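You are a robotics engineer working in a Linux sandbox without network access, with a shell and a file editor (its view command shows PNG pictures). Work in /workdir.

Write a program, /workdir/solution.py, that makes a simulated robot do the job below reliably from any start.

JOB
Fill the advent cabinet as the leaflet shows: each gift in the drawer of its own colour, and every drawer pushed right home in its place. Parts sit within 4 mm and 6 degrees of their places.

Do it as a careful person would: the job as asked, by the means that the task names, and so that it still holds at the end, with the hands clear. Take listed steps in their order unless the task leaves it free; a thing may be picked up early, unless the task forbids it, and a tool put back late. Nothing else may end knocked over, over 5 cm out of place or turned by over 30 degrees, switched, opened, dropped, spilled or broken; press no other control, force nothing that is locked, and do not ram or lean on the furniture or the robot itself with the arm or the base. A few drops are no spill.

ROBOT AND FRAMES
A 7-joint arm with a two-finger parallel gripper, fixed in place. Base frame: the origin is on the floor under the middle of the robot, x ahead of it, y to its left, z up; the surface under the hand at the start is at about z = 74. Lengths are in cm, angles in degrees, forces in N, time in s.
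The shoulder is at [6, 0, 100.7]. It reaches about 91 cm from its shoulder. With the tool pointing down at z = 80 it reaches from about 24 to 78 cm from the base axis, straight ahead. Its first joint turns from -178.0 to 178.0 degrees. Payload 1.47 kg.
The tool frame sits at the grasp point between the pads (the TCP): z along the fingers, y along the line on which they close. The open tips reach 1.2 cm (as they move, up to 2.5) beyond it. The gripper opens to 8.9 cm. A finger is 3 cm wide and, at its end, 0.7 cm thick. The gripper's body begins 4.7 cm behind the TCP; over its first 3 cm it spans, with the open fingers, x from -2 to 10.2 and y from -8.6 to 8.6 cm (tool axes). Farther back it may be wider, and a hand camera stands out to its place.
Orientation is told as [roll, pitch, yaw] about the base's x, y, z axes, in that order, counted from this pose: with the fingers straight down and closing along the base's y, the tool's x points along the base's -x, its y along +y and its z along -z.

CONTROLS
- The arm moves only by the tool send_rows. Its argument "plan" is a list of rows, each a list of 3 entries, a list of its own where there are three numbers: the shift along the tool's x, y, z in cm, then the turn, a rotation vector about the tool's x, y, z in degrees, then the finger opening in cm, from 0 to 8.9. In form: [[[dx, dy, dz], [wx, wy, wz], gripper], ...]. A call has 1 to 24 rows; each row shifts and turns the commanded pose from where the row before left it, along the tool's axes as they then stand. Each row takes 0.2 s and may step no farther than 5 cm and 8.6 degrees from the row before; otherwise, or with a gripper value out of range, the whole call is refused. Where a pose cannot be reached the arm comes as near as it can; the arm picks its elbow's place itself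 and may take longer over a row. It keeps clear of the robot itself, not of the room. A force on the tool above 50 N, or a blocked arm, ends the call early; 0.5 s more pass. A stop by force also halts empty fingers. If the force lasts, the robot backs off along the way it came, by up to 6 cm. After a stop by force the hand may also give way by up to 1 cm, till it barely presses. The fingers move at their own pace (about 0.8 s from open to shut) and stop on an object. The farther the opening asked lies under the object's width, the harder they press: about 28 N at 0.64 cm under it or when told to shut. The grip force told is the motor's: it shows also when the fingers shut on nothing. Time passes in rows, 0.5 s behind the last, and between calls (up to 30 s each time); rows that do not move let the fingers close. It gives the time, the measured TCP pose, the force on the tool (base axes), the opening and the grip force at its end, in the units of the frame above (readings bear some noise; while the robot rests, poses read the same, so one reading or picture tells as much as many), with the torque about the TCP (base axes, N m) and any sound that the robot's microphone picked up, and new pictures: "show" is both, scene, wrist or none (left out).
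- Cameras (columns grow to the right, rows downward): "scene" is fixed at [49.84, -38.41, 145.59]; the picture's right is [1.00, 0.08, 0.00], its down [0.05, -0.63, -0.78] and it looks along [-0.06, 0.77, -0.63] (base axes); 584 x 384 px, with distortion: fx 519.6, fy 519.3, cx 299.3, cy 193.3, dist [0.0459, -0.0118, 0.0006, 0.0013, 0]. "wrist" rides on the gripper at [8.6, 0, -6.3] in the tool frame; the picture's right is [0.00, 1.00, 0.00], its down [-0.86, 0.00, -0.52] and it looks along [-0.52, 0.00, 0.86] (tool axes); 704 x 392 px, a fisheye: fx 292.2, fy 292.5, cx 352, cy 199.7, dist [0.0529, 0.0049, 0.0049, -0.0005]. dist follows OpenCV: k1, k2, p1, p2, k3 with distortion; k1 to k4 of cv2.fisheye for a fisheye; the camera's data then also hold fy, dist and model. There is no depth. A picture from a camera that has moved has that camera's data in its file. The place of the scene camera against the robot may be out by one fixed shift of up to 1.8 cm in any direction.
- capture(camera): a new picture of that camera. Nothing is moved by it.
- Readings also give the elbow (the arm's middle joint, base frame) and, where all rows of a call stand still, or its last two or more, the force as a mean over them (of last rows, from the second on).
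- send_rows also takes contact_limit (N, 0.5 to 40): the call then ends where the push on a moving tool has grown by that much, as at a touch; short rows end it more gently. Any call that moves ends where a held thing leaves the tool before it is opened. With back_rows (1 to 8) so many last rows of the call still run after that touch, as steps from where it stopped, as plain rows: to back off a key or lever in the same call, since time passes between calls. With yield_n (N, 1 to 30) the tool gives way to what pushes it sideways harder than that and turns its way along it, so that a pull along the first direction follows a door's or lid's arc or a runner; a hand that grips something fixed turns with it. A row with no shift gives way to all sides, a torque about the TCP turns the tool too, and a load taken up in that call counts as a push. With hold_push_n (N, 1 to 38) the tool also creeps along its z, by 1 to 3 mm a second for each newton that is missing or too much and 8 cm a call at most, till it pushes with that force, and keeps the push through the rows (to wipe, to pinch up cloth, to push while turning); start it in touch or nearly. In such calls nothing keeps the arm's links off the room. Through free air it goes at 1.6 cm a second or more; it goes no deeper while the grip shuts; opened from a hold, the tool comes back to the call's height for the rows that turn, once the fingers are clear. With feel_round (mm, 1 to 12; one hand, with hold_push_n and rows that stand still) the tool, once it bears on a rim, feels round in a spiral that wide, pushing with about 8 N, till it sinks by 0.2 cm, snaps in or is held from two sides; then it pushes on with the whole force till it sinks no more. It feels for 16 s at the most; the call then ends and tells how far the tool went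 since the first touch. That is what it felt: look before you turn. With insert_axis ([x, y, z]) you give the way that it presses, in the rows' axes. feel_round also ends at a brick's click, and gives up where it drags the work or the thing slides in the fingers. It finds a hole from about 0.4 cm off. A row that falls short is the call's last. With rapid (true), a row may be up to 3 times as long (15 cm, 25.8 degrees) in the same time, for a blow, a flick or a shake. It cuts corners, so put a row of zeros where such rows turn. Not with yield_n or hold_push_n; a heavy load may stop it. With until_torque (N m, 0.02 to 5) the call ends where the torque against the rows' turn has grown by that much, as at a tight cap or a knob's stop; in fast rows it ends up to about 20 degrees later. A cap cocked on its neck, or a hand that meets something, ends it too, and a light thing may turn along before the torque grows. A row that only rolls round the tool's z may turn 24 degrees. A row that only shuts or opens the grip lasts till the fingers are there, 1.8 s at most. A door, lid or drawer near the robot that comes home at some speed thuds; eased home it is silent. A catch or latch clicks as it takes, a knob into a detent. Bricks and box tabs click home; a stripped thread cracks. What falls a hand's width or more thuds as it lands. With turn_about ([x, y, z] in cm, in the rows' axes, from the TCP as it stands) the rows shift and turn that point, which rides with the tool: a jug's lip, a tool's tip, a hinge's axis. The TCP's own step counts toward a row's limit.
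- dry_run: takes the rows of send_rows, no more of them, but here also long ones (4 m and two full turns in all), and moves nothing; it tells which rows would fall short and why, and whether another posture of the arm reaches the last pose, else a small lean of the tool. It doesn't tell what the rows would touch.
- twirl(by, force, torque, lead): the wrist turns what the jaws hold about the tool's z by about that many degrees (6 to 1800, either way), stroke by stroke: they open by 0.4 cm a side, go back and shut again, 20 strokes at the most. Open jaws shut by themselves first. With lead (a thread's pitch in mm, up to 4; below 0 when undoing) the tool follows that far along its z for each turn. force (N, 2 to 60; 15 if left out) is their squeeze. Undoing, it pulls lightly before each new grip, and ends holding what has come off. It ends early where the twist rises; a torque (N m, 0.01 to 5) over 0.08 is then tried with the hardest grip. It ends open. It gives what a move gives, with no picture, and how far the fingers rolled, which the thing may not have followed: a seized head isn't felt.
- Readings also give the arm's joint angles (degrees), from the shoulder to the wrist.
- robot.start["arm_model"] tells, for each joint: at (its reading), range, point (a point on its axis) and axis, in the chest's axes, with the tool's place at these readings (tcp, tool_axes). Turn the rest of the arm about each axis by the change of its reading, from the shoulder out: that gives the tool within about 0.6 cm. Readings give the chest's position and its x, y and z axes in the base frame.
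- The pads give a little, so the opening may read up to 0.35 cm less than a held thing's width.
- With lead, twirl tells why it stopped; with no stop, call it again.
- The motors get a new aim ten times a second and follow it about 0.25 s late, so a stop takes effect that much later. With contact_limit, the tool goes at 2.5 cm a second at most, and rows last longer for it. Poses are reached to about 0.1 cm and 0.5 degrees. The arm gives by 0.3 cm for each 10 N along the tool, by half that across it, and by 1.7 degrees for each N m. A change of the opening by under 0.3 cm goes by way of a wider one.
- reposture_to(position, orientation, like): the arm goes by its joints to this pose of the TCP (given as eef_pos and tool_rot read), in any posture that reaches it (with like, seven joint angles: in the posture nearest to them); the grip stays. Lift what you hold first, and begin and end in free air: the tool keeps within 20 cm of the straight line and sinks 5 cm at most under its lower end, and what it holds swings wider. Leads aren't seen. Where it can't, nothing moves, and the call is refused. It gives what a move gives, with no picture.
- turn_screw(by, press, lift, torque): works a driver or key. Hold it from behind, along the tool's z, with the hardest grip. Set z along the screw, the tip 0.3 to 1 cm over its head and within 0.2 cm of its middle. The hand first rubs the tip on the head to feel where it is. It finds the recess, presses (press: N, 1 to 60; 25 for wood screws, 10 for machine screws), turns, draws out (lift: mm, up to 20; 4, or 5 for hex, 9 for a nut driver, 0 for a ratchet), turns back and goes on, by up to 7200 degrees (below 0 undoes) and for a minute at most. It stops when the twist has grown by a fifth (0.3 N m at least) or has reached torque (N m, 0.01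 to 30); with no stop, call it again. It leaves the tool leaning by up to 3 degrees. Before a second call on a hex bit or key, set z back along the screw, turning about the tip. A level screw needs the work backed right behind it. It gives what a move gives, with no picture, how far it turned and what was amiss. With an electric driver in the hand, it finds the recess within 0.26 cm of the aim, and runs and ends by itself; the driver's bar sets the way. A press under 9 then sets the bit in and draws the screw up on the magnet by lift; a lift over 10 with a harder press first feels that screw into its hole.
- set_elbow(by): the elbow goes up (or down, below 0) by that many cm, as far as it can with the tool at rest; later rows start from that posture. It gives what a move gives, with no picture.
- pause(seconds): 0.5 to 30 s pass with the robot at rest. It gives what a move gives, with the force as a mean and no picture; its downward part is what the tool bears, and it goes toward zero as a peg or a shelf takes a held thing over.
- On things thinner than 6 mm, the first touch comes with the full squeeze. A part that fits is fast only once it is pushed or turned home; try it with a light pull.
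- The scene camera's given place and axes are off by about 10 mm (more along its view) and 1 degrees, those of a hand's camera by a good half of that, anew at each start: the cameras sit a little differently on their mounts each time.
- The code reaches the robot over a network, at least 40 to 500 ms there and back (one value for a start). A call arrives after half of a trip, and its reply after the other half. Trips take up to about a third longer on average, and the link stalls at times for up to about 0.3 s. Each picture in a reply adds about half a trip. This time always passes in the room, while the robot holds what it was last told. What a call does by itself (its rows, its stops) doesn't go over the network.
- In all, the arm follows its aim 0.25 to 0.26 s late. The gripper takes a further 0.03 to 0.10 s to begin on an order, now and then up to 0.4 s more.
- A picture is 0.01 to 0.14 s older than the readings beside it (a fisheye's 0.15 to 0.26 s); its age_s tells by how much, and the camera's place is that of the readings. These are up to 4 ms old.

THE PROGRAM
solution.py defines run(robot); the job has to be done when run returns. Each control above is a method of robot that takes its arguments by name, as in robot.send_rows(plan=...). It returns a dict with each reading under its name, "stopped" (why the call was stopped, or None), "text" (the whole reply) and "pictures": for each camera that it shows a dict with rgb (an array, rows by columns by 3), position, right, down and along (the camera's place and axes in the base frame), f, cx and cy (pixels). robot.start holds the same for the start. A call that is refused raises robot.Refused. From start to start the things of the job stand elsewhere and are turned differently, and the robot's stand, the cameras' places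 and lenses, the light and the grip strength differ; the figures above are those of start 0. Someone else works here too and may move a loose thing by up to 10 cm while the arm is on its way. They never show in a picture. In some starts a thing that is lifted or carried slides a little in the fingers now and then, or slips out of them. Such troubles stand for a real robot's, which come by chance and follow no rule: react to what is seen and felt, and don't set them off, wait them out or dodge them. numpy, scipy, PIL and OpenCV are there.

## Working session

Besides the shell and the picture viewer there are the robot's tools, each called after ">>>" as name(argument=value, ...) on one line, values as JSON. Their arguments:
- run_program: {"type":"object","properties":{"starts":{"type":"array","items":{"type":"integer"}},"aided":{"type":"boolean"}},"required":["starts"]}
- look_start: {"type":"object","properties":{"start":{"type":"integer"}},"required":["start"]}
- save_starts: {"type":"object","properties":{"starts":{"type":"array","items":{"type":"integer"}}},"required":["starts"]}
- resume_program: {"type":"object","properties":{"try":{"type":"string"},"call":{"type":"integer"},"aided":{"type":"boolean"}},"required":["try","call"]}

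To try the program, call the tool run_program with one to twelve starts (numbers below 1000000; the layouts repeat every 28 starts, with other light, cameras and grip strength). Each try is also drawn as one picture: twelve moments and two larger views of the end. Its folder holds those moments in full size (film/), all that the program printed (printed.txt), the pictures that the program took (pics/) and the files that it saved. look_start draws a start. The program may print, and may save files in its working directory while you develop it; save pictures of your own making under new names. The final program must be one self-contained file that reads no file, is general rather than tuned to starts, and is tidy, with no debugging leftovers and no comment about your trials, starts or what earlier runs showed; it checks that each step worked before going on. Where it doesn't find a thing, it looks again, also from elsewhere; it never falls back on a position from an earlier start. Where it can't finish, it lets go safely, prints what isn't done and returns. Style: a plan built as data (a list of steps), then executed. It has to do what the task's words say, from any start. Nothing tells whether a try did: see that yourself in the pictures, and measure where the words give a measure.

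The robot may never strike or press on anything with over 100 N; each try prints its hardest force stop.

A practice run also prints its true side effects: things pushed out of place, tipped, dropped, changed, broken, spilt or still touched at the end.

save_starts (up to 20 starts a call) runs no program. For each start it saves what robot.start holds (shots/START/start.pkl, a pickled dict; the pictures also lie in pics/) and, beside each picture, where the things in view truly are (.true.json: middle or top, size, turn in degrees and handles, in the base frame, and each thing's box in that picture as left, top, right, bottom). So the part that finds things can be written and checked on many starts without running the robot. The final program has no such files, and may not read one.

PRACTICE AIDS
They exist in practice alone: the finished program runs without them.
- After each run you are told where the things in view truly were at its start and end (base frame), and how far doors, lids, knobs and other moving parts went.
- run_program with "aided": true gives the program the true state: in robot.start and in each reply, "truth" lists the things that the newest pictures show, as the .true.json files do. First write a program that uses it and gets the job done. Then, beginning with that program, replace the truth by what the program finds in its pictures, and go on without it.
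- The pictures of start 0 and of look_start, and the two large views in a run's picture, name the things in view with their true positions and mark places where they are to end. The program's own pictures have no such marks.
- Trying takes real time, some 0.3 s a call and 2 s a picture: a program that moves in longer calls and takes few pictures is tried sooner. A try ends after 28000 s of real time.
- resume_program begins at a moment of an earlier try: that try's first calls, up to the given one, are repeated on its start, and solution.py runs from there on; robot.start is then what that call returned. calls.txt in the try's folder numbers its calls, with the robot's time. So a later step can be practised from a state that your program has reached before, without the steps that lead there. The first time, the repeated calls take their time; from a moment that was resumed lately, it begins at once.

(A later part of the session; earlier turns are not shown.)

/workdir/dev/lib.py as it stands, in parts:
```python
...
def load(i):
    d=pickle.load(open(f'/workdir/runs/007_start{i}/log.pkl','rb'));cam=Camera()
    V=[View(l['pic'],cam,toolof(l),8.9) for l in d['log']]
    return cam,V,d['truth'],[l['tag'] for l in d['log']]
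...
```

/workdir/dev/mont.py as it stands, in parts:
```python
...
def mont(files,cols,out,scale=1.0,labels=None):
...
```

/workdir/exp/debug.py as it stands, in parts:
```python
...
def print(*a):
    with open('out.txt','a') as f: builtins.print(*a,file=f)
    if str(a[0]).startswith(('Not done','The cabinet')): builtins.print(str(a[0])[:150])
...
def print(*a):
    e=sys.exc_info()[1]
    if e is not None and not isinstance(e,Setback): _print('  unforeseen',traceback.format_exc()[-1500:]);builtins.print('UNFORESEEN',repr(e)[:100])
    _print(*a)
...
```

```bash
cd /workdir; cat src/e_arm.py; cat dev/fake.py; cat dev/w8.py; cat exp/flip.py; cat dev/pm.py dev/pm2.py
```

```text
# ---------------------------------------------------------------- the arm

REST_AXES = np.diag([-1.0, 1.0, -1.0])
WRIST_LENGTH, FULL_STRETCH = 24.7, 72.0
MAST = np.array([-10.0, 16.0])   # where the robot's own mast stands
STRIDE = 3.0


def hand(towards, pitch=0.0):
    """Tool axes with the camera on the side of this heading, and the fingers tipped that way by pitch."""
    return turn(Z, towards) @ turn(Y, -pitch) @ np.diag([1.0, -1.0, -1.0])


class Kinematics:
    """The arm's model. Its plain postures have the elbow about upright and the wrist untwisted."""

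    AGILITY = np.array([1, 1, 0.3, 1, 1, 1, 1])

    def __init__(self, start):
        model, chest = start["arm_model"], np.array(start["chest position"])
        self.zero = np.array(model["at"])
        self.points, self.axes = np.array(model["point"]) + chest, unit(np.array(model["axis"]))
        self.tool = pose(np.array(model["tcp"]) + chest, np.array(model["tool_axes"]).T)
        self.shoulder = self.points[0]
        self.low, self.high = (np.array(model["range"]) + [10, -10]).T
        self.low[2:], self.high[2:5], self.high[6] = (-45, 31, -140, -30, -173), (45, 173, 140), 173

    def forward(self, joints):
        """The tool's pose, and a point on each joint's axis with its direction."""
        R, t = np.eye(3), np.zeros(3)
        points, axes = np.empty((7, 3)), np.empty((7, 3))
        for i in range(7):
            points[i], axes[i] = R @ self.points[i] + t, R @ self.axes[i]
            R = R @ turn(self.axes[i], joints[i] - self.zero[i])
            t = points[i] - R @ self.points[i]
        return pose(t, R) @ self.tool, points, axes

    def polar(self, point):
        """The distance and the bearing of a point from the shoulder, seen from above."""
        offset = point[:2] - self.shoulder[:2]
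        return np.linalg.norm(offset), heading(offset)

    def cartesian(self, radius, bearing, z):
        return turn(Z, bearing) @ X * radius + [*self.shoulder[:2], z]

    def stretch(self, T):
        """How far the wrist is from the shoulder."""
        return np.linalg.norm(apply(T, (0, 0, -WRIST_LENGTH)) - self.shoulder)

    def solve(self, T, seed):
        """The posture near the seed that reaches a pose with room to spare, or None."""
        joints = np.array(seed, float)
        joints[2] /= 2
        for _ in range(25):
            now, points, axes = self.forward(joints)
            turn_left = 0.5 * np.cross(now[:3, :3].T, T[:3, :3].T).sum(0)
            error = np.r_[(T[:3, 3] - now[:3, 3]) / 30, turn_left]
            if np.abs(error).max() < 1e-3:
                fits = (joints >= self.low).all() and (joints <= self.high).all() and apart(now, T)[1] < 1
                from_mast = np.linalg.norm(np.linspace(points[3], points[5], 6)[:, :2] - MAST, axis=1)
                return joints if fits and (from_mast > np.linspace(8.5, 12, 6)).all() else None
            J = np.vstack([np.cross(axes, now[:3, 3] - points).T / 30, axes.T]) * self.AGILITY
            step = self.AGILITY * (J.T @ np.linalg.solve(J @ J.T + 1e-4 * np.eye(6), error))
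            joints += np.degrees(step) * min(1, 0.6 / np.abs(step).max())
        return None

    def posture(self, T):
        """A posture for a pose, or None."""
        if self.stretch(T) > FULL_STRETCH:
            return None
        radius, bearing = self.polar(apply(T, (0, 0, -WRIST_LENGTH)))
        shoulder, elbow = np.interp(radius, [20, 50, 72], [-30, 20, 65]), np.interp(radius, [20, 50, 72], [155, 105, 45])
        bend = turn(Y, shoulder + elbow).T @ turn(Z, bearing).T @ T[:3, 2]
        flexion = angle_between(bend, Z)
        roll, spin = np.clip(heading(bend), -100, 100) * min(1, flexion / 25), self.parameters(T)[5]
        return self.solve(T, [bearing, shoulder, 0, elbow, roll, max(10, flexion), -spin - roll / 2])

    def track(self, poses):
        """The postures along a way, or None if the arm can't follow it."""
        postures = [self.posture(poses[0])]
        for T in poses[1:]:
            if postures[-1] is None:
                break
            postures.append(self.solve(T, postures[-1]))
        return None if postures[-1] is None else postures

    def parameters(self, T):
        """A tool pose as the arm sees it: radius, bearing, height, two angles of lean, and the hand's spin."""
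        radius, bearing = self.polar(T[:3, 3])
        R = turn(Z, bearing).T @ T[:3, :3]
        lean = align(-Z, R[:, 2])
        return np.array([radius, bearing, T[2, 3], *rotvec(lean)[:2], heading(lean.T @ R[:, 0])])

    def from_parameters(self, radius, bearing, z, roll, pitch, spin):
        return pose(self.cartesian(radius, bearing, z), turn(Z, bearing) @ from_rotvec((roll, pitch, 0)) @ hand(spin))

    def raised(self, T, height):
        """The pose brought to a height; far out, the hand leans outward as much as the arm's length needs."""
        T = shifted(T, Z * (height - T[2, 3]))
        outward = turn(Z, self.polar(T[:3, 3])[1]) @ -Y
        options = [pose(T[:3, 3], turn(outward, lean) @ T[:3, :3]) for lean in range(0, 41, 5)]
        return next((P for P in options if self.stretch(P) < FULL_STRETCH - 0.3), T)

    def arc(self, A, B, level):
        """Poses on the way from A (left out) to B that goes round the robot and never winds the wrist up.

        The hand's lean keeps to the arm, or with level it spins along with the hand, so that a load doesn't tip.
        """
        a, b = self.parameters(A), self.parameters(B)
        length = np.linalg.norm([b[0] - a[0], np.radians(b[1] - a[1]) * max(a[0], b[0]), b[2] - a[2]])
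        angle = abs(b[1] + b[5] - a[1] - a[5]) + np.linalg.norm((b - a)[3:5]) * (0.3 if level else 1)
        way = np.linspace(a, b, int(max(length / STRIDE, angle / 7.5)) + 2)
        if level:
            leans = np.linspace(*[turn(Z, -p[5])[:2, :2] @ p[3:5] for p in (a, b)], len(way))
            way[:, 3:5] = [turn(Z, p[5])[:2, :2] @ lean for p, lean in zip(way, leans)]
        return [self.from_parameters(*p) for p in way[1:]]


def between(A, B, share):
    return pose(A[:3, 3] + (B[:3, 3] - A[:3, 3]) * share, A[:3, :3] @ from_rotvec(rotvec(A[:3, :3].T @ B[:3, :3]) * share))


def line(A, B, step=STRIDE, swing=8.4):
    """Poses on the straight way from A (left out) to B, at most step cm and swing degrees apart."""
    distance, angle = apart(A, B)
    n = int(max(distance / step, angle / swing)) + 1
    return [between(A, B, k / n) for k in range(1, n + 1)]


class Arm:
    """Sends moves to the robot and keeps its last readings."""

    def __init__(self, robot):
        self.robot, self.grip = robot, WIDE_OPEN
        self.note(robot.start)

    def note(self, reading):
        turned = Rotation.from_euler("xyz", reading["tool_rot"], degrees=True).as_matrix()
        self.reading, self.opening, self.joints = reading, reading["opening"], np.array(reading["joint angles"])
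        self.pose = pose(reading["eef_pos"], turned @ REST_AXES)

    def send(self, rows, **options):
        """Gives True if all rows ran."""
        for first in range(0, len(rows), 24):
            self.note(self.robot.send_rows(plan=rows[first:first + 24], **options))
            if self.reading["stopped"] or any(key.startswith("out of reach") for key in self.reading):
                return False
        return True

    def rest(self, rows=1, **options):
        return self.send([[[0, 0, 0], [0, 0, 0], self.grip]] * rows, **options)

        self.grip = float(np.clip(opening, 0, WIDE_OPEN))
        self.rest(2)

    def follow(self, poses, pace=4.0, swing=8.4, **options):
        """Go through the poses, at most pace cm and swing degrees in a row."""
        rows, now = [], self.pose
        for target in poses:
            for T in line(now, target, pace, swing):
                step = inverse(now) @ T
                rows.append([step[:3, 3].tolist(), rotvec(step[:3, :3]).tolist(), self.grip])
                now = T
        return self.send(rows, **options)

    def settle(self, T, within):
        """Take out an error that is left at a pose."""
        distance, angle = apart(self.pose, T)
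        if distance > within or angle > 8 * within:
            self.follow([T], 0.5)

    def reposture(self, T, joints):
        """Go to a pose by the joints. Gives False if the robot won't."""
        angles = Rotation.from_matrix(T[:3, :3] @ REST_AXES).as_euler("xyz", degrees=True)
        try:
            self.note(self.robot.reposture_to(position=T[:3, 3].tolist(), orientation=angles.tolist(), like=joints.tolist()))
        except self.robot.Refused:
            return False
        return True

"""Kinematic stand-in: the world model is the truth; tests reach, grips, routes and the plan's logic."""
from lib import *
import traceback
class Fake:
    class Refused(Exception): pass
    def __init__(s,i):
        s.start=pickle.load(open(f'/workdir/shots/{i}/start.pkl','rb'));s.K=Kinematics(s.start);s.T=toolof(s.start);s.q=np.array(s.start['joint angles'],float)
        s.op=8.9;s.t=0;s.calls=0;s.pics=0;s.job=None;s.worst=[]
    def reading(s,stopped=None):
        s.calls+=1;s.t+=0.8
        return {'t':s.t,'eef_pos':s.T[:3,3],'tool_rot':Rotation.from_matrix(s.T[:3,:3]@R0).as_euler('xyz',degrees=True),'opening':s.op,'joint angles':s.q.copy(),'stopped':stopped,'wrist_force':[0,0,-6 if s.job and s.job.load is s.job.world.cabinet else 0]}
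    def ik(s):
        q=s.K.solve(s.T,s.q)
        if q is None: q=s.K.posture(s.T)
        if q is None: s.worst.append(s.K.parameters(s.T).round())
        else: s.q=q
    def send_rows(s,plan,show=None,contact_limit=None,hold_push_n=None):
        assert 1<=len(plan)<=24
        for d,w,g in plan:
            assert np.linalg.norm(d)<=5 and np.linalg.norm(w)<=8.6
            s.T=s.T@pose(d,from_rotvec(w));s.t+=max(.2,np.linalg.norm(d)/2.5 if contact_limit else 0);s.ik()
        if g==0: s.op=s.job.width
        else: s.op=g
        return s.reading()
    def reposture_to(s,position,orientation,like):
        s.q=np.array(like);s.T=pose(position,Rotation.from_euler('xyz',orientation,degrees=True).as_matrix()@R0);s.t+=1.5;s.rep=getattr(s,'rep',0)+1;return s.reading()
def play(i,state=None,verbose=False):
    R=Fake(i);S=state or pickle.load(open(f'/workdir/dev/state{i}.pkl','rb'));picks=[];ev=[]
    class J(Job):
        def __init__(s,r):
            super().__init__(r);r.job=s;w=s.world
            def pic(): r.pics+=1;s.arm.rest();return None
            w.picture=pic;w.review=lambda v:None;w.find=lambda t,v:t.pose is not None;w.calibrate=lambda*a:None
            w.follow_cabinet=lambda v:None;w.follow_load=lambda l,v:(0,0);w.follow_drawer=lambda d,v:True;w.follow_gift=lambda c,v:w.gifts[c].is_packed
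        def pick(s,t,g):
            s.width=g.width;picks.append(t.name)
            if verbose: print('   pick',t.name,s.kinematics.parameters(t.pose@g.pose).round(),'t %.0f'%R.t)
            super().pick(t,g)
        def travel(s,goal,opening=None):
            try: super().travel(goal,opening)
            except Setback:
                K=s.kinematics;P=s.planner;ob=P.obstacles([s.load] if s.load else []);op=s.grip.width if s.load else opening
                m='      noway %s -> %s load %s post %s touch %s %s'%(K.parameters(s.arm.pose).round(),K.parameters(goal).round(),s.load and s.load.name,K.posture(goal),[t.name for t in P.touched([P.hand_at(goal,max(op,s.arm.opening))],ob,.1)],[f.name for f in traceback.extract_stack()[-4:-1]])
                if not said: print(m);said.append(m)
                raise
        def reach_for(s,t,choose):
            try: return super().reach_for(t,choose)
            except Setback as e:
                if not said and 'gripped' in str(e):
                    P=s.planner;said.append(1)
                    print('      nogrip',t.name,np.round(s.kinematics.polar(t.place)),'z %.1f tilt %.0f margin %.1f'%(t.place[2],t.tilt,board_margin(s.world.board,t.place)),'leaf',apply(inverse(s.world.leaflet.pose),t.place),'cab',apply(inverse(s.world.cabinet.pose),t.place),[len(list(P.usable_grips(t,loose_grips(t),ob))) for ob in ([],[s.world.leaflet],[s.world.cabinet],None)])
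                raise
    said=[]
    def survey(s):
        f=s.lookout(*LOOKOUTS[0]);s.arm.reposture(f,s.kinematics.posture(f))
        for v in s.views_from(LOOKOUTS): pass
        for t in s.world.things: t.pose=S[t.name]
    G=globals();import lib
    oj,os_=lib.Job,lib.Job.survey;lib.Job.survey=survey
    lib.Job=J;lib.print=lambda m:(ev.append(m),verbose and print(m))
    t0=time.process_time()
    try: lib.run(R)
    except Exception: traceback.print_exc()
    finally: lib.Job=oj;oj.survey=os_
    extra=Counter(picks);extra.subtract({n:1 for n in SHAPES if ' ' in n})
    print(i,ev[-1][:150],'| t %.0f calls %d pics %d rep %d cpu %.0f'%(R.t,R.calls,R.pics,getattr(R,'rep',0),time.process_time()-t0),'short',len(R.worst),R.worst[:1],'extra',sum(v for v in extra.values() if v>0),dict(Counter(e.strip() for e in ev if e[0]==' ')),flush=True)
    return R
if __name__=='__main__':
    for i in eval(sys.argv[1]): play(i,verbose=len(sys.argv)>2)
from a3 import *
L=logs('026_start77');l=L[15];w,K,P=planner_of(l,77)
g=w.N['purple gift'];g.put(standing(g.shape,(20,50),turn(X,180),BOARD_Z))
fixed=[w.cabinet,w.leaflet]
for name,ob in (('all',P.obstacles([g])),('fixed',fixed)):
    up=turn(Z,60)@Y;G=grips_for(g,up)
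    print(name,[(K.parameters(g.pose@x.pose).round()[3:],x.width.round(2),x.opening,P.can_descend(g.pose@x.pose,x,ob)) for x in G])
    n=Counter()
    for T in P.spots(g,up,ob):
        there=g.at(T);n['spots']+=1
        if P.touched([there],ob,1.2): continue
        n['free']+=1
        ok=[x for x in G if P.can_descend(T@x.pose,x,ob)]
        if ok:
            n['down']+=1
            if P.has_grip(there,grips_for(there,Z),ob): n['right']+=1
    print(n)
there=g.at(standing(g.shape,(20,50),align(Y,Z),BOARD_Z))
for x in grips_for(there,Z): print(K.parameters(there.pose@x.pose).round(),x.width.round(2),(there.pose@x.pose)[2,:3],x.pose[2,:3])

def run(robot):
    j=Job(robot);w=j.world;j.survey()
    for c in ('blue','orange','red'):
        g=w.gifts[c]
        try:
            if g.tilt<45: g.put(g.pose@pose(R=turn(X,180)))
            j.make_ready(g);D('flipped',c)
            for a,p,h in ((0,0,7),(60,0,7),(-60,0,7),(-110,0,7),(20,25,7),(0,15,12)):
                P=above(pose(g.place+Z*2,hand(j.kinematics.polar(g.place)[1]+a,p)),h)
                if j.way_to(P,4.2): j.travel(P,4.2);w.find(g,[w.picture()])
        except Setback as e:
            print('  setback',c,e);j.regroup()
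    j.withdraw()
import sys,cv2,glob
from mont import mont
run=sys.argv[1];ids=eval(sys.argv[2]);sc=float(sys.argv[3]) if len(sys.argv)>3 else 1
ims=[cv2.imread(f'/workdir/runs/{run}/pics/{i:03d}_wrist.png')[130:330,252:452] for i in ids]
mont(ims,int(1300/(200*sc)),'/tmp/v.png',sc,ids)
import sys,cv2,glob
from mont import mont
ims=[];lab=[]
for a in sys.argv[1:]:
    run,ids=a.split(':')
    for i in eval(ids):
        ims.append(cv2.imread(f'/workdir/runs/{run}/pics/{i:03d}_wrist.png')[130:290,282:422]);lab.append(i)
mont(ims,9,'/tmp/v.png',1,lab)
```

```bash
cd /workdir; ls runs/027_start100 | head -20; sed -n 1,60p runs/027_start100/calls.txt | cut -c1-200; ls runs/027_start100/pics | wc -l; cat dev/mont.py; cat dev/lib.py; cat dev/a3.py; cat exp/debug.py
```

```text
calls.txt
film
film.png
pics
printed.txt
solution.py
1 5.9 s send_rows
2 7.5 s send_rows
3 8.6 s send_rows
4 12.2 s send_rows
5 13.3 s send_rows
6 17.1 s send_rows
7 18.2 s send_rows
8 21.7 s send_rows
9 22.8 s send_rows
10 26.6 s send_rows
11 27.8 s send_rows
12 31.7 s send_rows
13 32.9 s send_rows
14 37.0 s send_rows
15 38.8 s reposture_to
16 40.0 s send_rows
17 71.9 s send_rows
18 77.7 s send_rows
19 79.0 s send_rows
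20 80.2 s send_rows
21 83.5 s send_rows
22 88.0 s send_rows
23 89.8 s send_rows
24 91.3 s send_rows
25 96.9 s send_rows
26 100.4 s send_rows
27 101.9 s send_rows
28 103.6 s send_rows
29 106.2 s send_rows
30 108.7 s send_rows
31 109.9 s send_rows
32 112.6 s send_rows
33 117.2 s send_rows
34 118.9 s send_rows
35 120.4 s send_rows
36 124.6 s send_rows
37 128.0 s send_rows
38 129.7 s send_rows
39 131.5 s send_rows
40 133.3 s send_rows
41 139.6 s send_rows
42 141.5 s send_rows
43 143.1 s send_rows
44 147.2 s send_rows
45 148.9 s send_rows
46 150.5 s send_rows
47 152.2 s send_rows
48 164.9 s send_rows
49 176.3 s send_rows
50 178.0 s send_rows
51 180.8 s send_rows
52 183.3 s send_rows
53 184.9 s send_rows
54 191.1 s send_rows
55 192.3 s send_rows
56 194.2 s send_rows
57 195.3 s send_rows
58 198.9 s send_rows
59 204.6 s send_rows
60 206.5 s send_rows
178
import cv2,numpy as np,sys
def mont(files,cols,out,scale=1.0,labels=None):
    ims=[cv2.imread(f) if isinstance(f,str) else f for f in files]
    h=max(i.shape[0] for i in ims);w=max(i.shape[1] for i in ims)
    rows=(len(ims)+cols-1)//cols
    M=np.zeros((rows*h,cols*w,3),np.uint8)
    for k,i in enumerate(ims):
        i=i.copy()
        if labels: cv2.putText(i,str(labels[k]),(5,20),0,0.7,(0,0,255),2)
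        M[k//cols*h:k//cols*h+i.shape[0],k%cols*w:k%cols*w+i.shape[1]]=i
    if scale!=1: M=cv2.resize(M,None,fx=scale,fy=scale,interpolation=cv2.INTER_AREA if scale<1 else cv2.INTER_CUBIC)
    cv2.imwrite(out,M)
import glob,pickle,sys,time
exec(''.join(open(f).read() for f in sorted(glob.glob('/workdir/src/*.py'),key=lambda f:f.replace('_','!'))))
from mont import mont
R0=np.diag([-1.,1.,-1.])
def toolof(r): return pose(r['eef_pos'],Rotation.from_euler('xyz',r['tool_rot'],degrees=True).as_matrix()@R0)
SS=[0,1,3,4,5,6,7,8,9,10,11,12]
def load(i):
    d=pickle.load(open(f'/workdir/runs/007_start{i}/log.pkl','rb'));cam=Camera()
    V=[View(l['pic'],cam,toolof(l),8.9) for l in d['log']]
    return cam,V,d['truth'],[l['tag'] for l in d['log']]
def load2(run='005'):
    L=pickle.load(open(f'/workdir/runs/{run}_start2/log.pkl','rb'));cam=Camera()
    return cam,[View(l['pictures']['wrist'],cam,toolof(l),l['opening']) for l in L],{t['name']:t for l in L for t in l['truth']}
def true_thing(t):
    n=t['name'];R=turn(Z,t['yaw']);c=np.array(t['centre'])
    if 'drawer' in n: return Thing(n,DRAWER,n.split()[0],pose(c+R@Y*KNOB_LENGTH/2,R))
    if n=='advent cabinet': return Thing(n,CABINET,None,pose(c+R@[0,-3.8,-8.55],R))
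    if 'board' in n: return Thing(n,BOARD,None,pose([c[0],c[1],74],R))
    for k,s in dict(reel=REEL,pot=POT,cube=CUBE,parcel=PARCEL).items():
        if k in n: return Thing(n,s,n.split()[0],pose(c,R))
def overlay(view,things,centre=None,r=None,sc=2,others=(),pts=None):
    im=np.clip(view.rgb[:,:,::-1]*255,0,255).astype(np.uint8);im[(view.clear<0.5)]//=2
    x0=y0=0
    if centre is not None:
        u=view.project(np.array(centre,float));rx,ry=r if isinstance(r,tuple) else (r,r);x0,y0=int(u[0]-rx),int(u[1]-ry)
        im=cv2.warpAffine(im,np.array([[1.,0,-x0],[0,1,-y0]]),(2*rx,2*ry))
    im=cv2.resize(im,None,fx=sc,fy=sc,interpolation=cv2.INTER_CUBIC)
    def dot(P,col):
        for u in view.project(P): cv2.circle(im,(int((u[0]-x0+.5)*sc),int((u[1]-y0+.5)*sc)),1,col,-1)
    for t in things:
        for kind,col in ((OUTLINE,(255,255,255)),(TRIM,(255,0,0)),(CREASES,(0,255,255)))[:3 if t.colour else 1]:
            if kind==TRIM and all(s.painted for s in t.shape.solids): continue
            dot(visible_edges(t,view,[o for o in others if o.name!=t.name],kind)[0],col)
    if pts is not None: dot(pts,(0,0,255))
    return im
np.set_printoptions(precision=2,suppress=True,linewidth=160)
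def logs(run):
    out=[]
    with open(f'/workdir/runs/{run}/log.pkl','rb') as f:
        while True:
            try: out.append(pickle.load(f))
            except EOFError: return out
NOMINAL=pose((8.62,0,-6.32),from_rotvec((-24.48,-24.46,87.62)))
def view_of(l,cam=None):
    if cam is None:
        cam=Camera();cam.gain=l['gain'];cam.mount=l.get('mount')
        if cam.mount is None: cam.mount=NOMINAL@l['error']@pose((-.24,-.09,.03),from_rotvec((.05,.06,.05)))
    return View(dict(l['pic'],rgb=cv2.imdecode(l['pic']['rgb'],1)),cam,l['tool'],l['opening'])
SHAPES={'board':BOARD,'cabinet':CABINET,'leaflet':LEAFLET,**{f'{c} drawer':DRAWER for c,*_ in LEAFLET_STEPS},**{f'{c} gift':s for c,s,*_ in LEAFLET_STEPS}}
def state_of(l): return {n:Thing(n,SHAPES[n],n.split()[0] if ' ' in n else None,T) for n,(T,h) in l['state'].items() if T is not None}
def tname(n): return 'cabinet' if 'cabinet' in n else n if 'drawer' in n else n.split()[0]+' gift'
def truth_of(l): return {tname(t['name']):t for t in l['truth'] or [] if t['size'][0]<25}
def world_of(l):
    w=World(None);w.camera=view_of(l).camera;N={t.name:t for t in w.things}
    for n,(T,h) in l['state'].items(): N[n].put(T)
    for n,(T,h) in l['state'].items():
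        if h and h!='arm' and T is not None: N[n].put(T,N[h])
    w.N=N;return w
def planner_of(l,i=0):
    w=world_of(l);st=pickle.load(open(f'/workdir/shots/{i%28}/start.pkl','rb'));K=Kinematics(st)
    w.arm=type('A',(),dict(pose=l['tool'],opening=l['opening']))();return w,K,Planner(K,w)
from lib import *
def calls(run):
    out=[]
    with open(f'/workdir/runs/{run}/calls.pkl','rb') as f:
        while True:
            try: out.append(pickle.load(f))
            except EOFError: return out
if __name__=='__main__':
    C=calls(sys.argv[1]);K=Kinematics(pickle.load(open('/workdir/shots/2/start.pkl','rb')))
    a,b=int(sys.argv[2]),int(sys.argv[3]);st=int(sys.argv[4]) if len(sys.argv)>4 else 1
    for i in range(a,b,st):
        c=C[i];print(i,'%.1f'%c['t'],K.parameters(toolof(c)).round(1),np.round(c['joint angles']).astype(int),'el',np.round(c['elbow']).astype(int),c['opening'],np.array(c['wrist_force']),(c['stopped'] or '')[:30])

import pickle, time, sys, traceback, builtins
np.set_printoptions(precision=2,suppress=True,linewidth=200)
def print(*a):
    with open('out.txt','a') as f: builtins.print(*a,file=f)
    if str(a[0]).startswith(('Not done','The cabinet')): builtins.print(str(a[0])[:150])
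_LOG=[];_T0=time.time();_J=[None]
def _wrap(cls,name,after):
    f=getattr(cls,name)
    def g(self,*a,**k):
        r=f(self,*a,**k)
        try: after(self,r,*a,**k)
        except Exception as e: print('    DEBUG ERROR',name,repr(e))
        return r
    setattr(cls,name,g)
def _state(w): return {t.name:(None if t.pose is None else t.pose.copy(),getattr(t.holder,'name','arm') if t.holder else None) for t in w.things}
def _pic(w,v):
    r=w.arm.reading;p=dict(r['pictures']['wrist']);p['rgb']=cv2.imencode('.png',p['rgb'])[1]
    fr=[f.name for f in traceback.extract_stack()[-7:-2] if f.name!='g']
    _LOG.append(dict(tag='>'.join(fr[-3:]),pic=p,tool=w.arm.pose,opening=r['opening'],truth=r.get('truth'),state=_state(w),mount=w.camera.mount.copy(),gain=w.camera.gain,t=r['t']))
    with open('log.pkl','ab') as f: pickle.dump(_LOG.pop(),f)
    _N[0]+=1
_N=[-1];_C=[0]
_wrap(World,'picture',_pic)
def D(*a): print(f'    [{_N[0]} c{_C[0]}]',*a)
def _note(arm,r,reading):
    _C[0]+=reading is not arm.robot.start
    odd=[k for k in reading if k.startswith('out of') or 'sound' in k or 'heard' in k]
    q=np.array(reading['joint angles'])
    if reading['stopped'] or odd: D('t%.0f'%reading['t'],(reading['stopped'] or '').replace('the force on the tool changed by as much as was asked','touch').replace('stopped in ','').split(';')[0][:90],[(k[:12],str(reading[k])[:80]) for k in odd] or '','F',np.array(reading['wrist_force']),'q',q.round() if odd else '',traceback.extract_stack()[-6].name)
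    with open('calls.pkl','ab') as f: pickle.dump({'by':[f.name for f in traceback.extract_stack()[:-2] if f.name!='g'][-7:],'wall':time.time(),'cpu':time.process_time(),**{k:v for k,v in reading.items() if k not in('pictures','text','arm_model')}},f)
_wrap(Arm,'note',_note)
def _find(w,r,t,views):
    if len(views)<5 and r and t.colour:
        o=w.besides(t);c=overlap(t,views,o)
        if c[0]<0.8 or t.tilt>1: D('find',t.name,t.place,'tilt %.0f'%t.tilt,np.array(c))
    elif not r: D('NOT FOUND',t.name,len(views))
_wrap(World,'find',_find)
_wrap(World,'follow_load',lambda w,r,l,v:D('load',l.name,'%.2f %.1f'%r,l.offset[:3,3]))
_fc=World.follow_cabinet
def _follow(w,v):
    b=w.cabinet.pose;_fc(w,v)
    if w.cabinet.pose is not None:
        d=inverse(b)@w.cabinet.pose;D('cab',d[:2,3],'%.2f'%heading(d[:3,0]),'sup %.2f'%edge_support(w.cabinet,[v],w.known(),tolerance=2))
World.follow_cabinet=_follow
_fs=find_seat
def find_seat(g,d,v):
    T,s=_fs(g,d,v);D('seat',g.name,T[:2,3],'%.0f sc %.2f'%(heading(T[:3,0]),s));return T,s
_wrap(World,'follow_drawer',lambda w,r,d,v:D('home',d.name,r,'%.2f'%(d.offset[1,3]-cell(0,0)[1,3]),'%.2f'%overlap(d,[v],w.besides(d))[0]))
_wrap(Handler,'pick',lambda h,r,t,g:D('picked',t.name,'op',h.arm.opening,'of %.2f'%g.width,h.kinematics.parameters(t.pose@g.pose).round()))
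_wrap(Handler,'set_down',lambda h,r,T,**k:D('set down',T[:3,3]))
_wrap(Job,'try_cell',lambda h,r,d,home:D('cell',r,np.array(h.arm.reading['wrist_force'])@h.world.cabinet.pose[:3,:3],'q',np.round(h.arm.reading['joint angles'])))
_wrap(Arm,'reposture',lambda a,r,T,q:D('reposture'))
def _dump(h,r): pickle.dump((_state(h.world),h.world.camera.mount),open('survey.pkl','wb'))
_wrap(Handler,'survey',_dump)
_wrap(Handler,'survey',lambda h,r:D('cam',h.world.camera.mount[:3,3],rotvec(h.world.camera.mount[:3,:3]),'missing',[t.name for t in h.world.missing()],'odd',[(t.name,round(t.tilt)) for t in h.world.known() if t.tilt>1]))
_print=print
def print(*a):
    e=sys.exc_info()[1]
    if e is not None and not isinstance(e,Setback): _print('  unforeseen',traceback.format_exc()[-1500:]);builtins.print('UNFORESEEN',repr(e)[:100])
    _print(*a)
_run=run
def run(robot):
    _run(robot);D('real %.0f cpu %.0f'%(time.time()-_T0,time.process_time()))
```

```bash
cd /workdir; cat runs/027_start100/pics/010_wrist.json; echo; cat > dev/tc.py <<'E'
"""crops of the last picture of each gift before its drawer goes into its cell"""
import sys,json,glob,cv2,numpy as np
from mont import mont
ims=[];lab=[]
for run in sys.argv[1:]:
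    rows=[]
    for f in sorted(glob.glob(f'/workdir/runs/{run}/pics/*_wrist.json')):
        j=json.load(open(f));rows.append((f,j['position'],j['along']))
    for k,(f,p,a) in enumerate(rows[:-1]):
        print(f[-14:-11],np.round(p,1),np.round(a,2)) if len(sys.argv)==2 and 20<k<60 else 0
E
cd dev; python tc.py 027_start100
```

```text
145 [17.2 51.1 95.8] [-0.01 -0.02 -1.  ]
150 [32.8 34.3 92.1] [-0.51 -0.05 -0.86]
162 [ 2.2 54.4 91.2] [-0.45 -0.27 -0.85]
169 [33.9 38.3 93.7] [-0.51 -0.11 -0.86]
177 [25.8 35.7 94.7] [ 0.   -0.03 -1.  ]
179 [25.8 35.5 94.8] [ 0.01 -0.02 -1.  ]
185 [25.5 37.3 89.7] [ 0.01 -0.02 -1.  ]
188 [20.9 47.1 95.7] [-0.02 -0.01 -1.  ]
201 [21.1 47.3 96. ] [-0.01 -0.01 -1.  ]
206 [45.  31.1 94.2] [-0.24  0.13 -0.96]
219 [22.4 43.8 95.8] [ 0.24  0.02 -0.97]
230 [31.7 36.5 92. ] [-0.47  0.21 -0.86]
236 [48.6 34.  93.8] [-0.51  0.04 -0.86]
244 [39.8 33.6 94.9] [ 0.   -0.02 -1.  ]
245 [39.8 33.6 94.9] [ 0.   -0.02 -1.  ]
250 [40.  35.4 89.5] [-0.   -0.02 -1.  ]
254 [24.6 43.2 95.8] [-0.01 -0.02 -1.  ]
265 [24.8 43.5 95.9] [-0.01 -0.01 -1.  ]
270 [-2.1 69.  91.9] [-0.3  -0.43 -0.85]
283 [15.7 48.9 91.8] [-0.52  0.01 -0.85]
290 [-3.  66.7 93.6] [ 0.41 -0.32 -0.85]
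298 [ 3.4 60.6 94.8] [-0.01 -0.02 -1.  ]
299 [ 3.4 60.6 94.8] [-0.01 -0.02 -1.  ]
304 [ 4.6 62.  89.7] [-0.01 -0.02 -1.  ]
307 [28.3 39.4 95.8] [-0.01 -0.01 -1.  ]
320 [28.8 39.8 95.9] [-0.01 -0.01 -1.  ]
324 [38.7 20.4 92.6] [-0.37  0.37 -0.86]
336 [56.5 27.5 91. ] [-0.23  0.46 -0.86]
339 [ 52.1  34.7 108.3] [-0.09 -0.06 -0.99]
343 [55.8 28.9 94.5] [-0.21  0.44 -0.88]
355 [53. 43. 92.] [-0.38 -0.35 -0.86]
361 [48.5 33.9 93.7] [-0.51  0.04 -0.86]
369 [40.  33.5 94.9] [-0.   -0.03 -1.  ]
372 [ 8.9 42.6 92.1] [ 0.49  0.15 -0.86]
383 [40.1 33.6 94.7] [ 0.   -0.02 -1.  ]
388 [40.  35.4 89.6] [ 0.   -0.02 -1.  ]
391 [17.  50.7 91.4] [-0.01 -0.02 -1.  ]
403 [17.3 51.  91.7] [-0.01 -0.02 -1.  ]
407 [ 0.2 82.2 95.3] [ 0.18 -0.1  -0.98]cat: runs/027_start100/pics/010_wrist.json: No such file or directory
```

```bash
cd /workdir; cat > dev/tc.py <<'E'
"""crops of the last picture of each gift before its drawer goes into its cell"""
import sys,json,glob,cv2,numpy as np
from mont import mont
ims=[];lab=[]
for run in sys.argv[1:]:
    rows=[]
    for f in sorted(glob.glob(f'/workdir/runs/{run}/pics/*_wrist.json')):
        j=json.load(open(f));rows.append((f,np.array(j['position']),j['along'],int(f.split('/')[-1].split('_')[0])))
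    got=[a for a,b in zip(rows,rows[1:]) if a[2][2]<-.99 and b[2][2]<-.99 and np.linalg.norm(a[1]-b[1])<1.5 and 9<b[3]-a[3]<18 and (abs(a[1][2]-95.8)<.5 or abs(a[1][2]-91.5)<.5)]
    print(run,[g[3] for g in got])
    for g in got[:9]: ims.append(cv2.imread(g[0][:-4]+'png')[130:290,282:422]);lab.append('%s:%d'%(run[-3:],g[3]))
    for _ in range(9-len(got)): ims.append(np.zeros((160,140,3),np.uint8));lab.append('')
mont(ims,9,'/tmp/v.png',1.25,lab)
E
cd dev; python tc.py 027_start10{0,1,2,3,4,5}
```

```text
027_start100 [133, 188, 254, 307, 391, 443, 504, 565]
027_start101 [123, 178, 255, 339, 412, 496, 542, 583]
027_start102 [88, 174, 238, 288, 344, 404, 471, 528]
027_start103 [74, 87, 194, 251, 321, 380, 444, 502, 587]
027_start104 [110, 165, 216, 274, 350, 432, 474, 533]
027_start105 [527, 569, 636, 692, 809, 871, 908]
```

View /tmp/v.png

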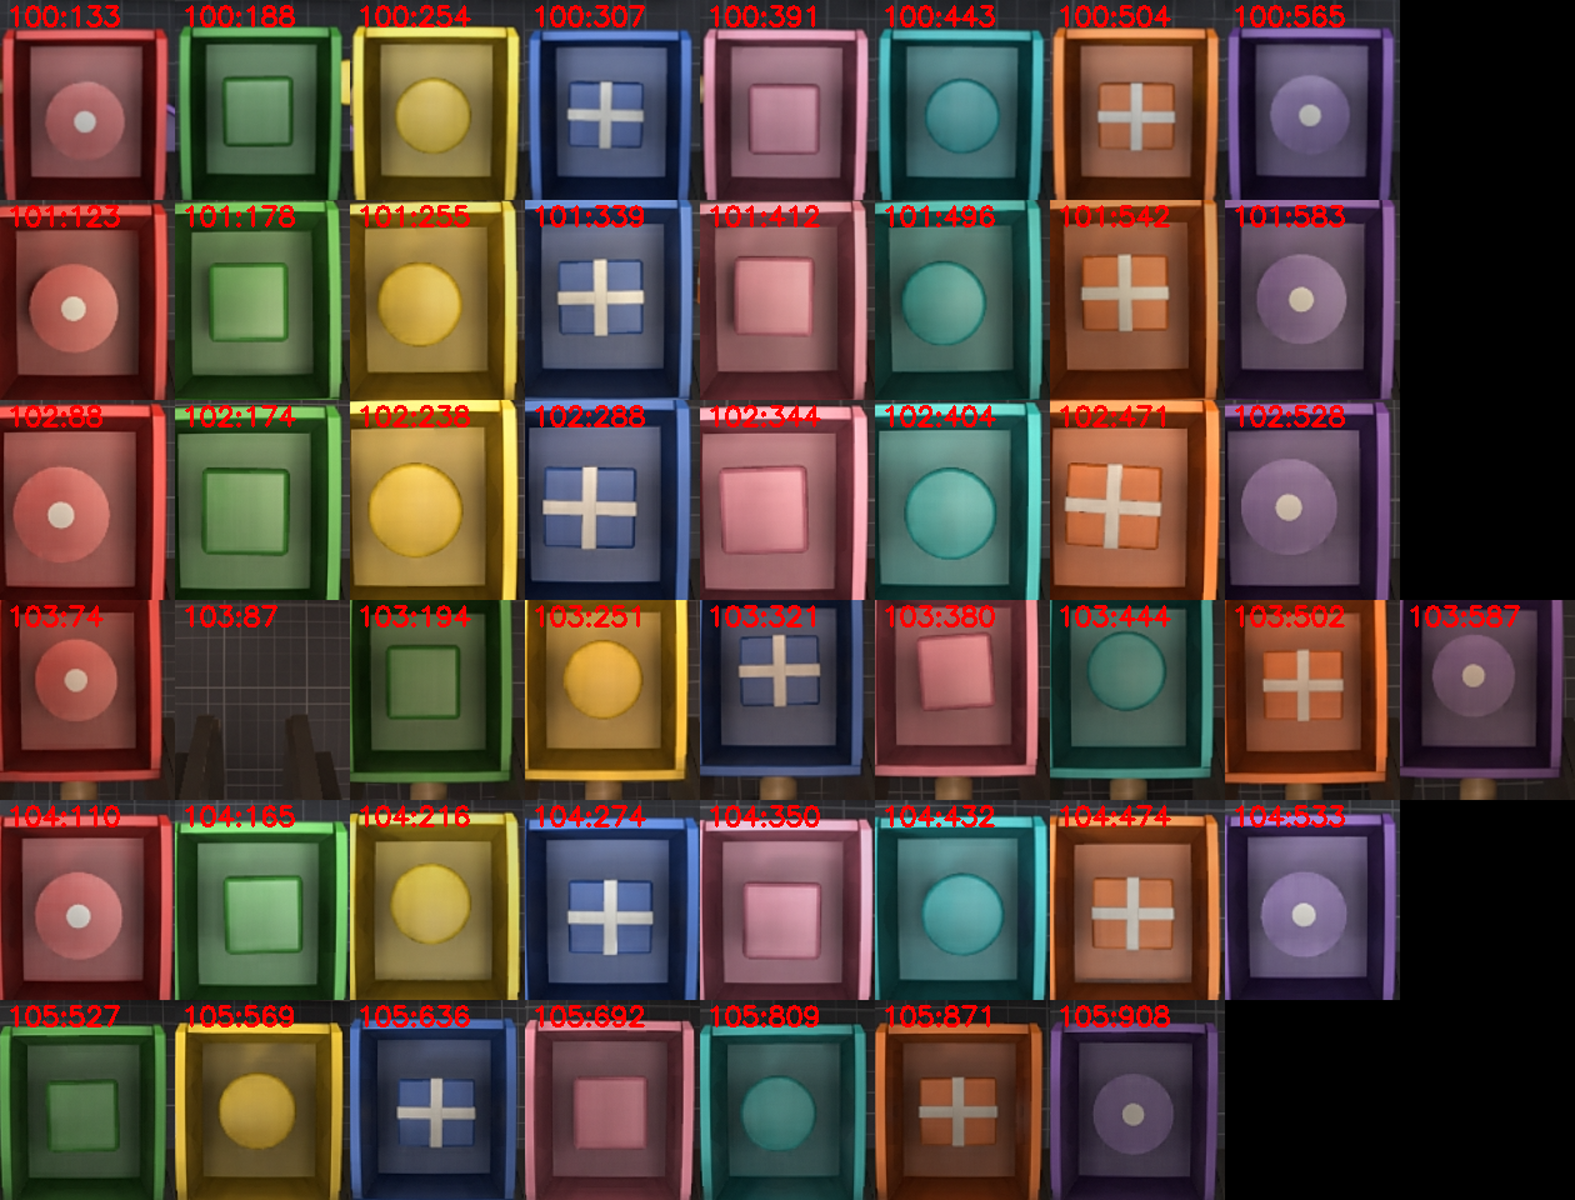

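```bash
cd /workdir/dev; python tc.py 027_start1{06,07,08,09,10,11}
```

```text
027_start106 [123, 176, 226, 298, 366, 446, 485, 555]
027_start107 [160, 218, 305, 358, 420, 500, 566, 632]
027_start108 [113, 200, 263, 332, 345, 431, 525, 581, 654]
027_start109 [160, 210, 280, 349, 404, 486, 531, 603]
027_start110 [154, 236, 333, 415, 501, 557, 622, 681]
027_start111 [71, 183, 252, 296, 356, 432, 502, 579]
```

View /tmp/v.png

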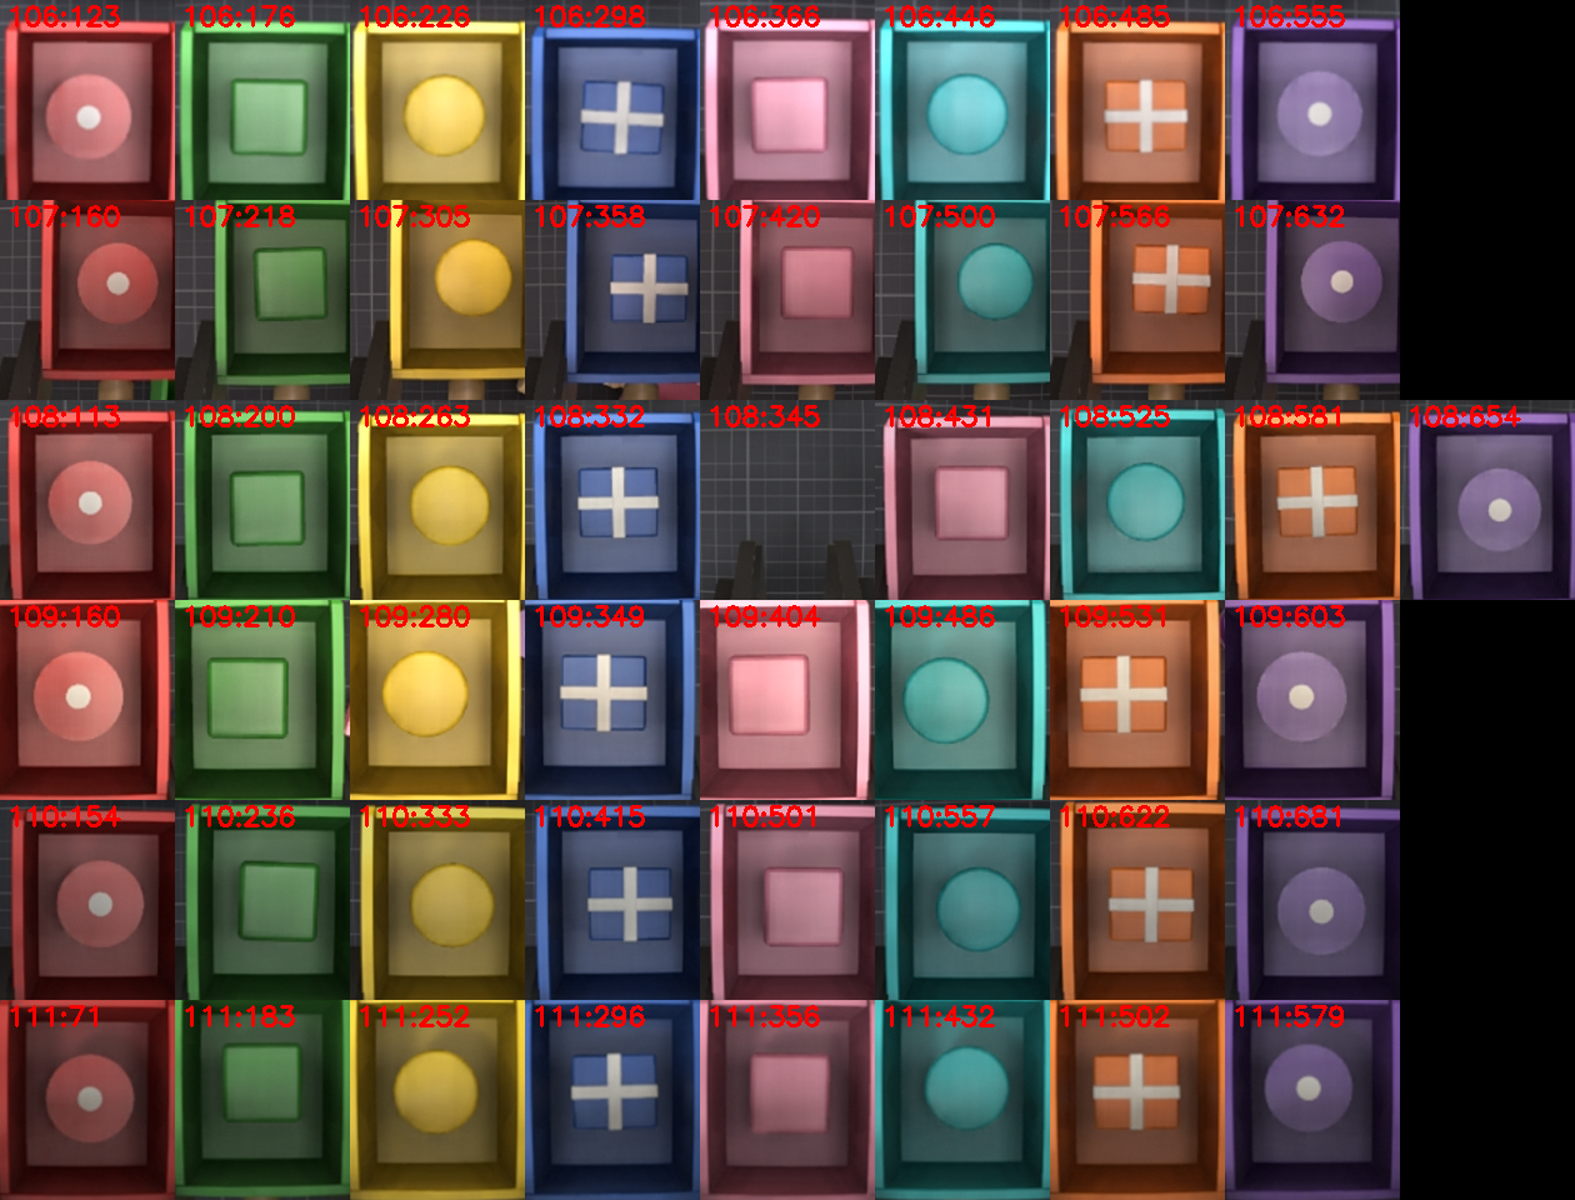

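```bash
cd /workdir; sed -n 14,32p runs/027_start108/printed.txt; sed -n 330,362p runs/027_start108/calls.txt | tr '\n' ';'; ls runs/027_start108/pics | grep -E '^3[3-6].*png' | tr '\n' ' '; cd dev; python - <<'E'
from mont import mont
import glob
fs=[f for f in sorted(glob.glob('/workdir/runs/027_start108/pics/*_wrist.png')) if 331<int(f.split('/')[-1][:3])<360][:4]
mont(fs,2,'/tmp/v.png',1,[f[-13:-10] for f in fs])
E
```

```text
push the yellow drawer home
put the blue gift into its drawer
centre the blue gift
slide the blue drawer into its cell
push the blue drawer home
push the blue drawer home
stand the cabinet on the board
put the pink gift into its drawer
centre the pink gift
slide the pink drawer into its cell
  the pink gift has slid in its drawer
centre the pink gift
slide the pink drawer into its cell
push the pink drawer home
put the teal gift into its drawer
  the teal drawer slipped out of the fingers
put the teal gift into its drawer
centre the teal gift
slide the teal drawer into its cell
330 769.7 s send_rows;331 770.5 s send_rows;332 773.7 s send_rows;333 778.1 s send_rows;334 780.7 s send_rows;335 782.5 s send_rows;336 784.3 s send_rows;337 788.9 s send_rows;338 790.5 s send_rows;339 791.4 s send_rows;340 793.4 s send_rows;341 794.2 s send_rows;342 796.4 s send_rows;343 800.7 s send_rows;344 802.6 s send_rows;345 803.8 s send_rows;346 804.6 s send_rows;347 810.8 s send_rows;348 816.2 s send_rows;349 818.1 s send_rows;350 818.9 s send_rows;351 820.9 s send_rows;352 827.3 s send_rows;353 829.7 s send_rows;354 832.8 s send_rows;355 834.0 s send_rows;356 835.4 s send_rows;357 837.2 s send_rows;358 840.3 s send_rows;359 841.8 s send_rows;360 847.3 s reposture_to;361 848.1 s send_rows;362 849.8 s send_rows;332_wrist.png 345_wrist.png 356_wrist.png 360_wrist.png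 368_wrist.png 
```

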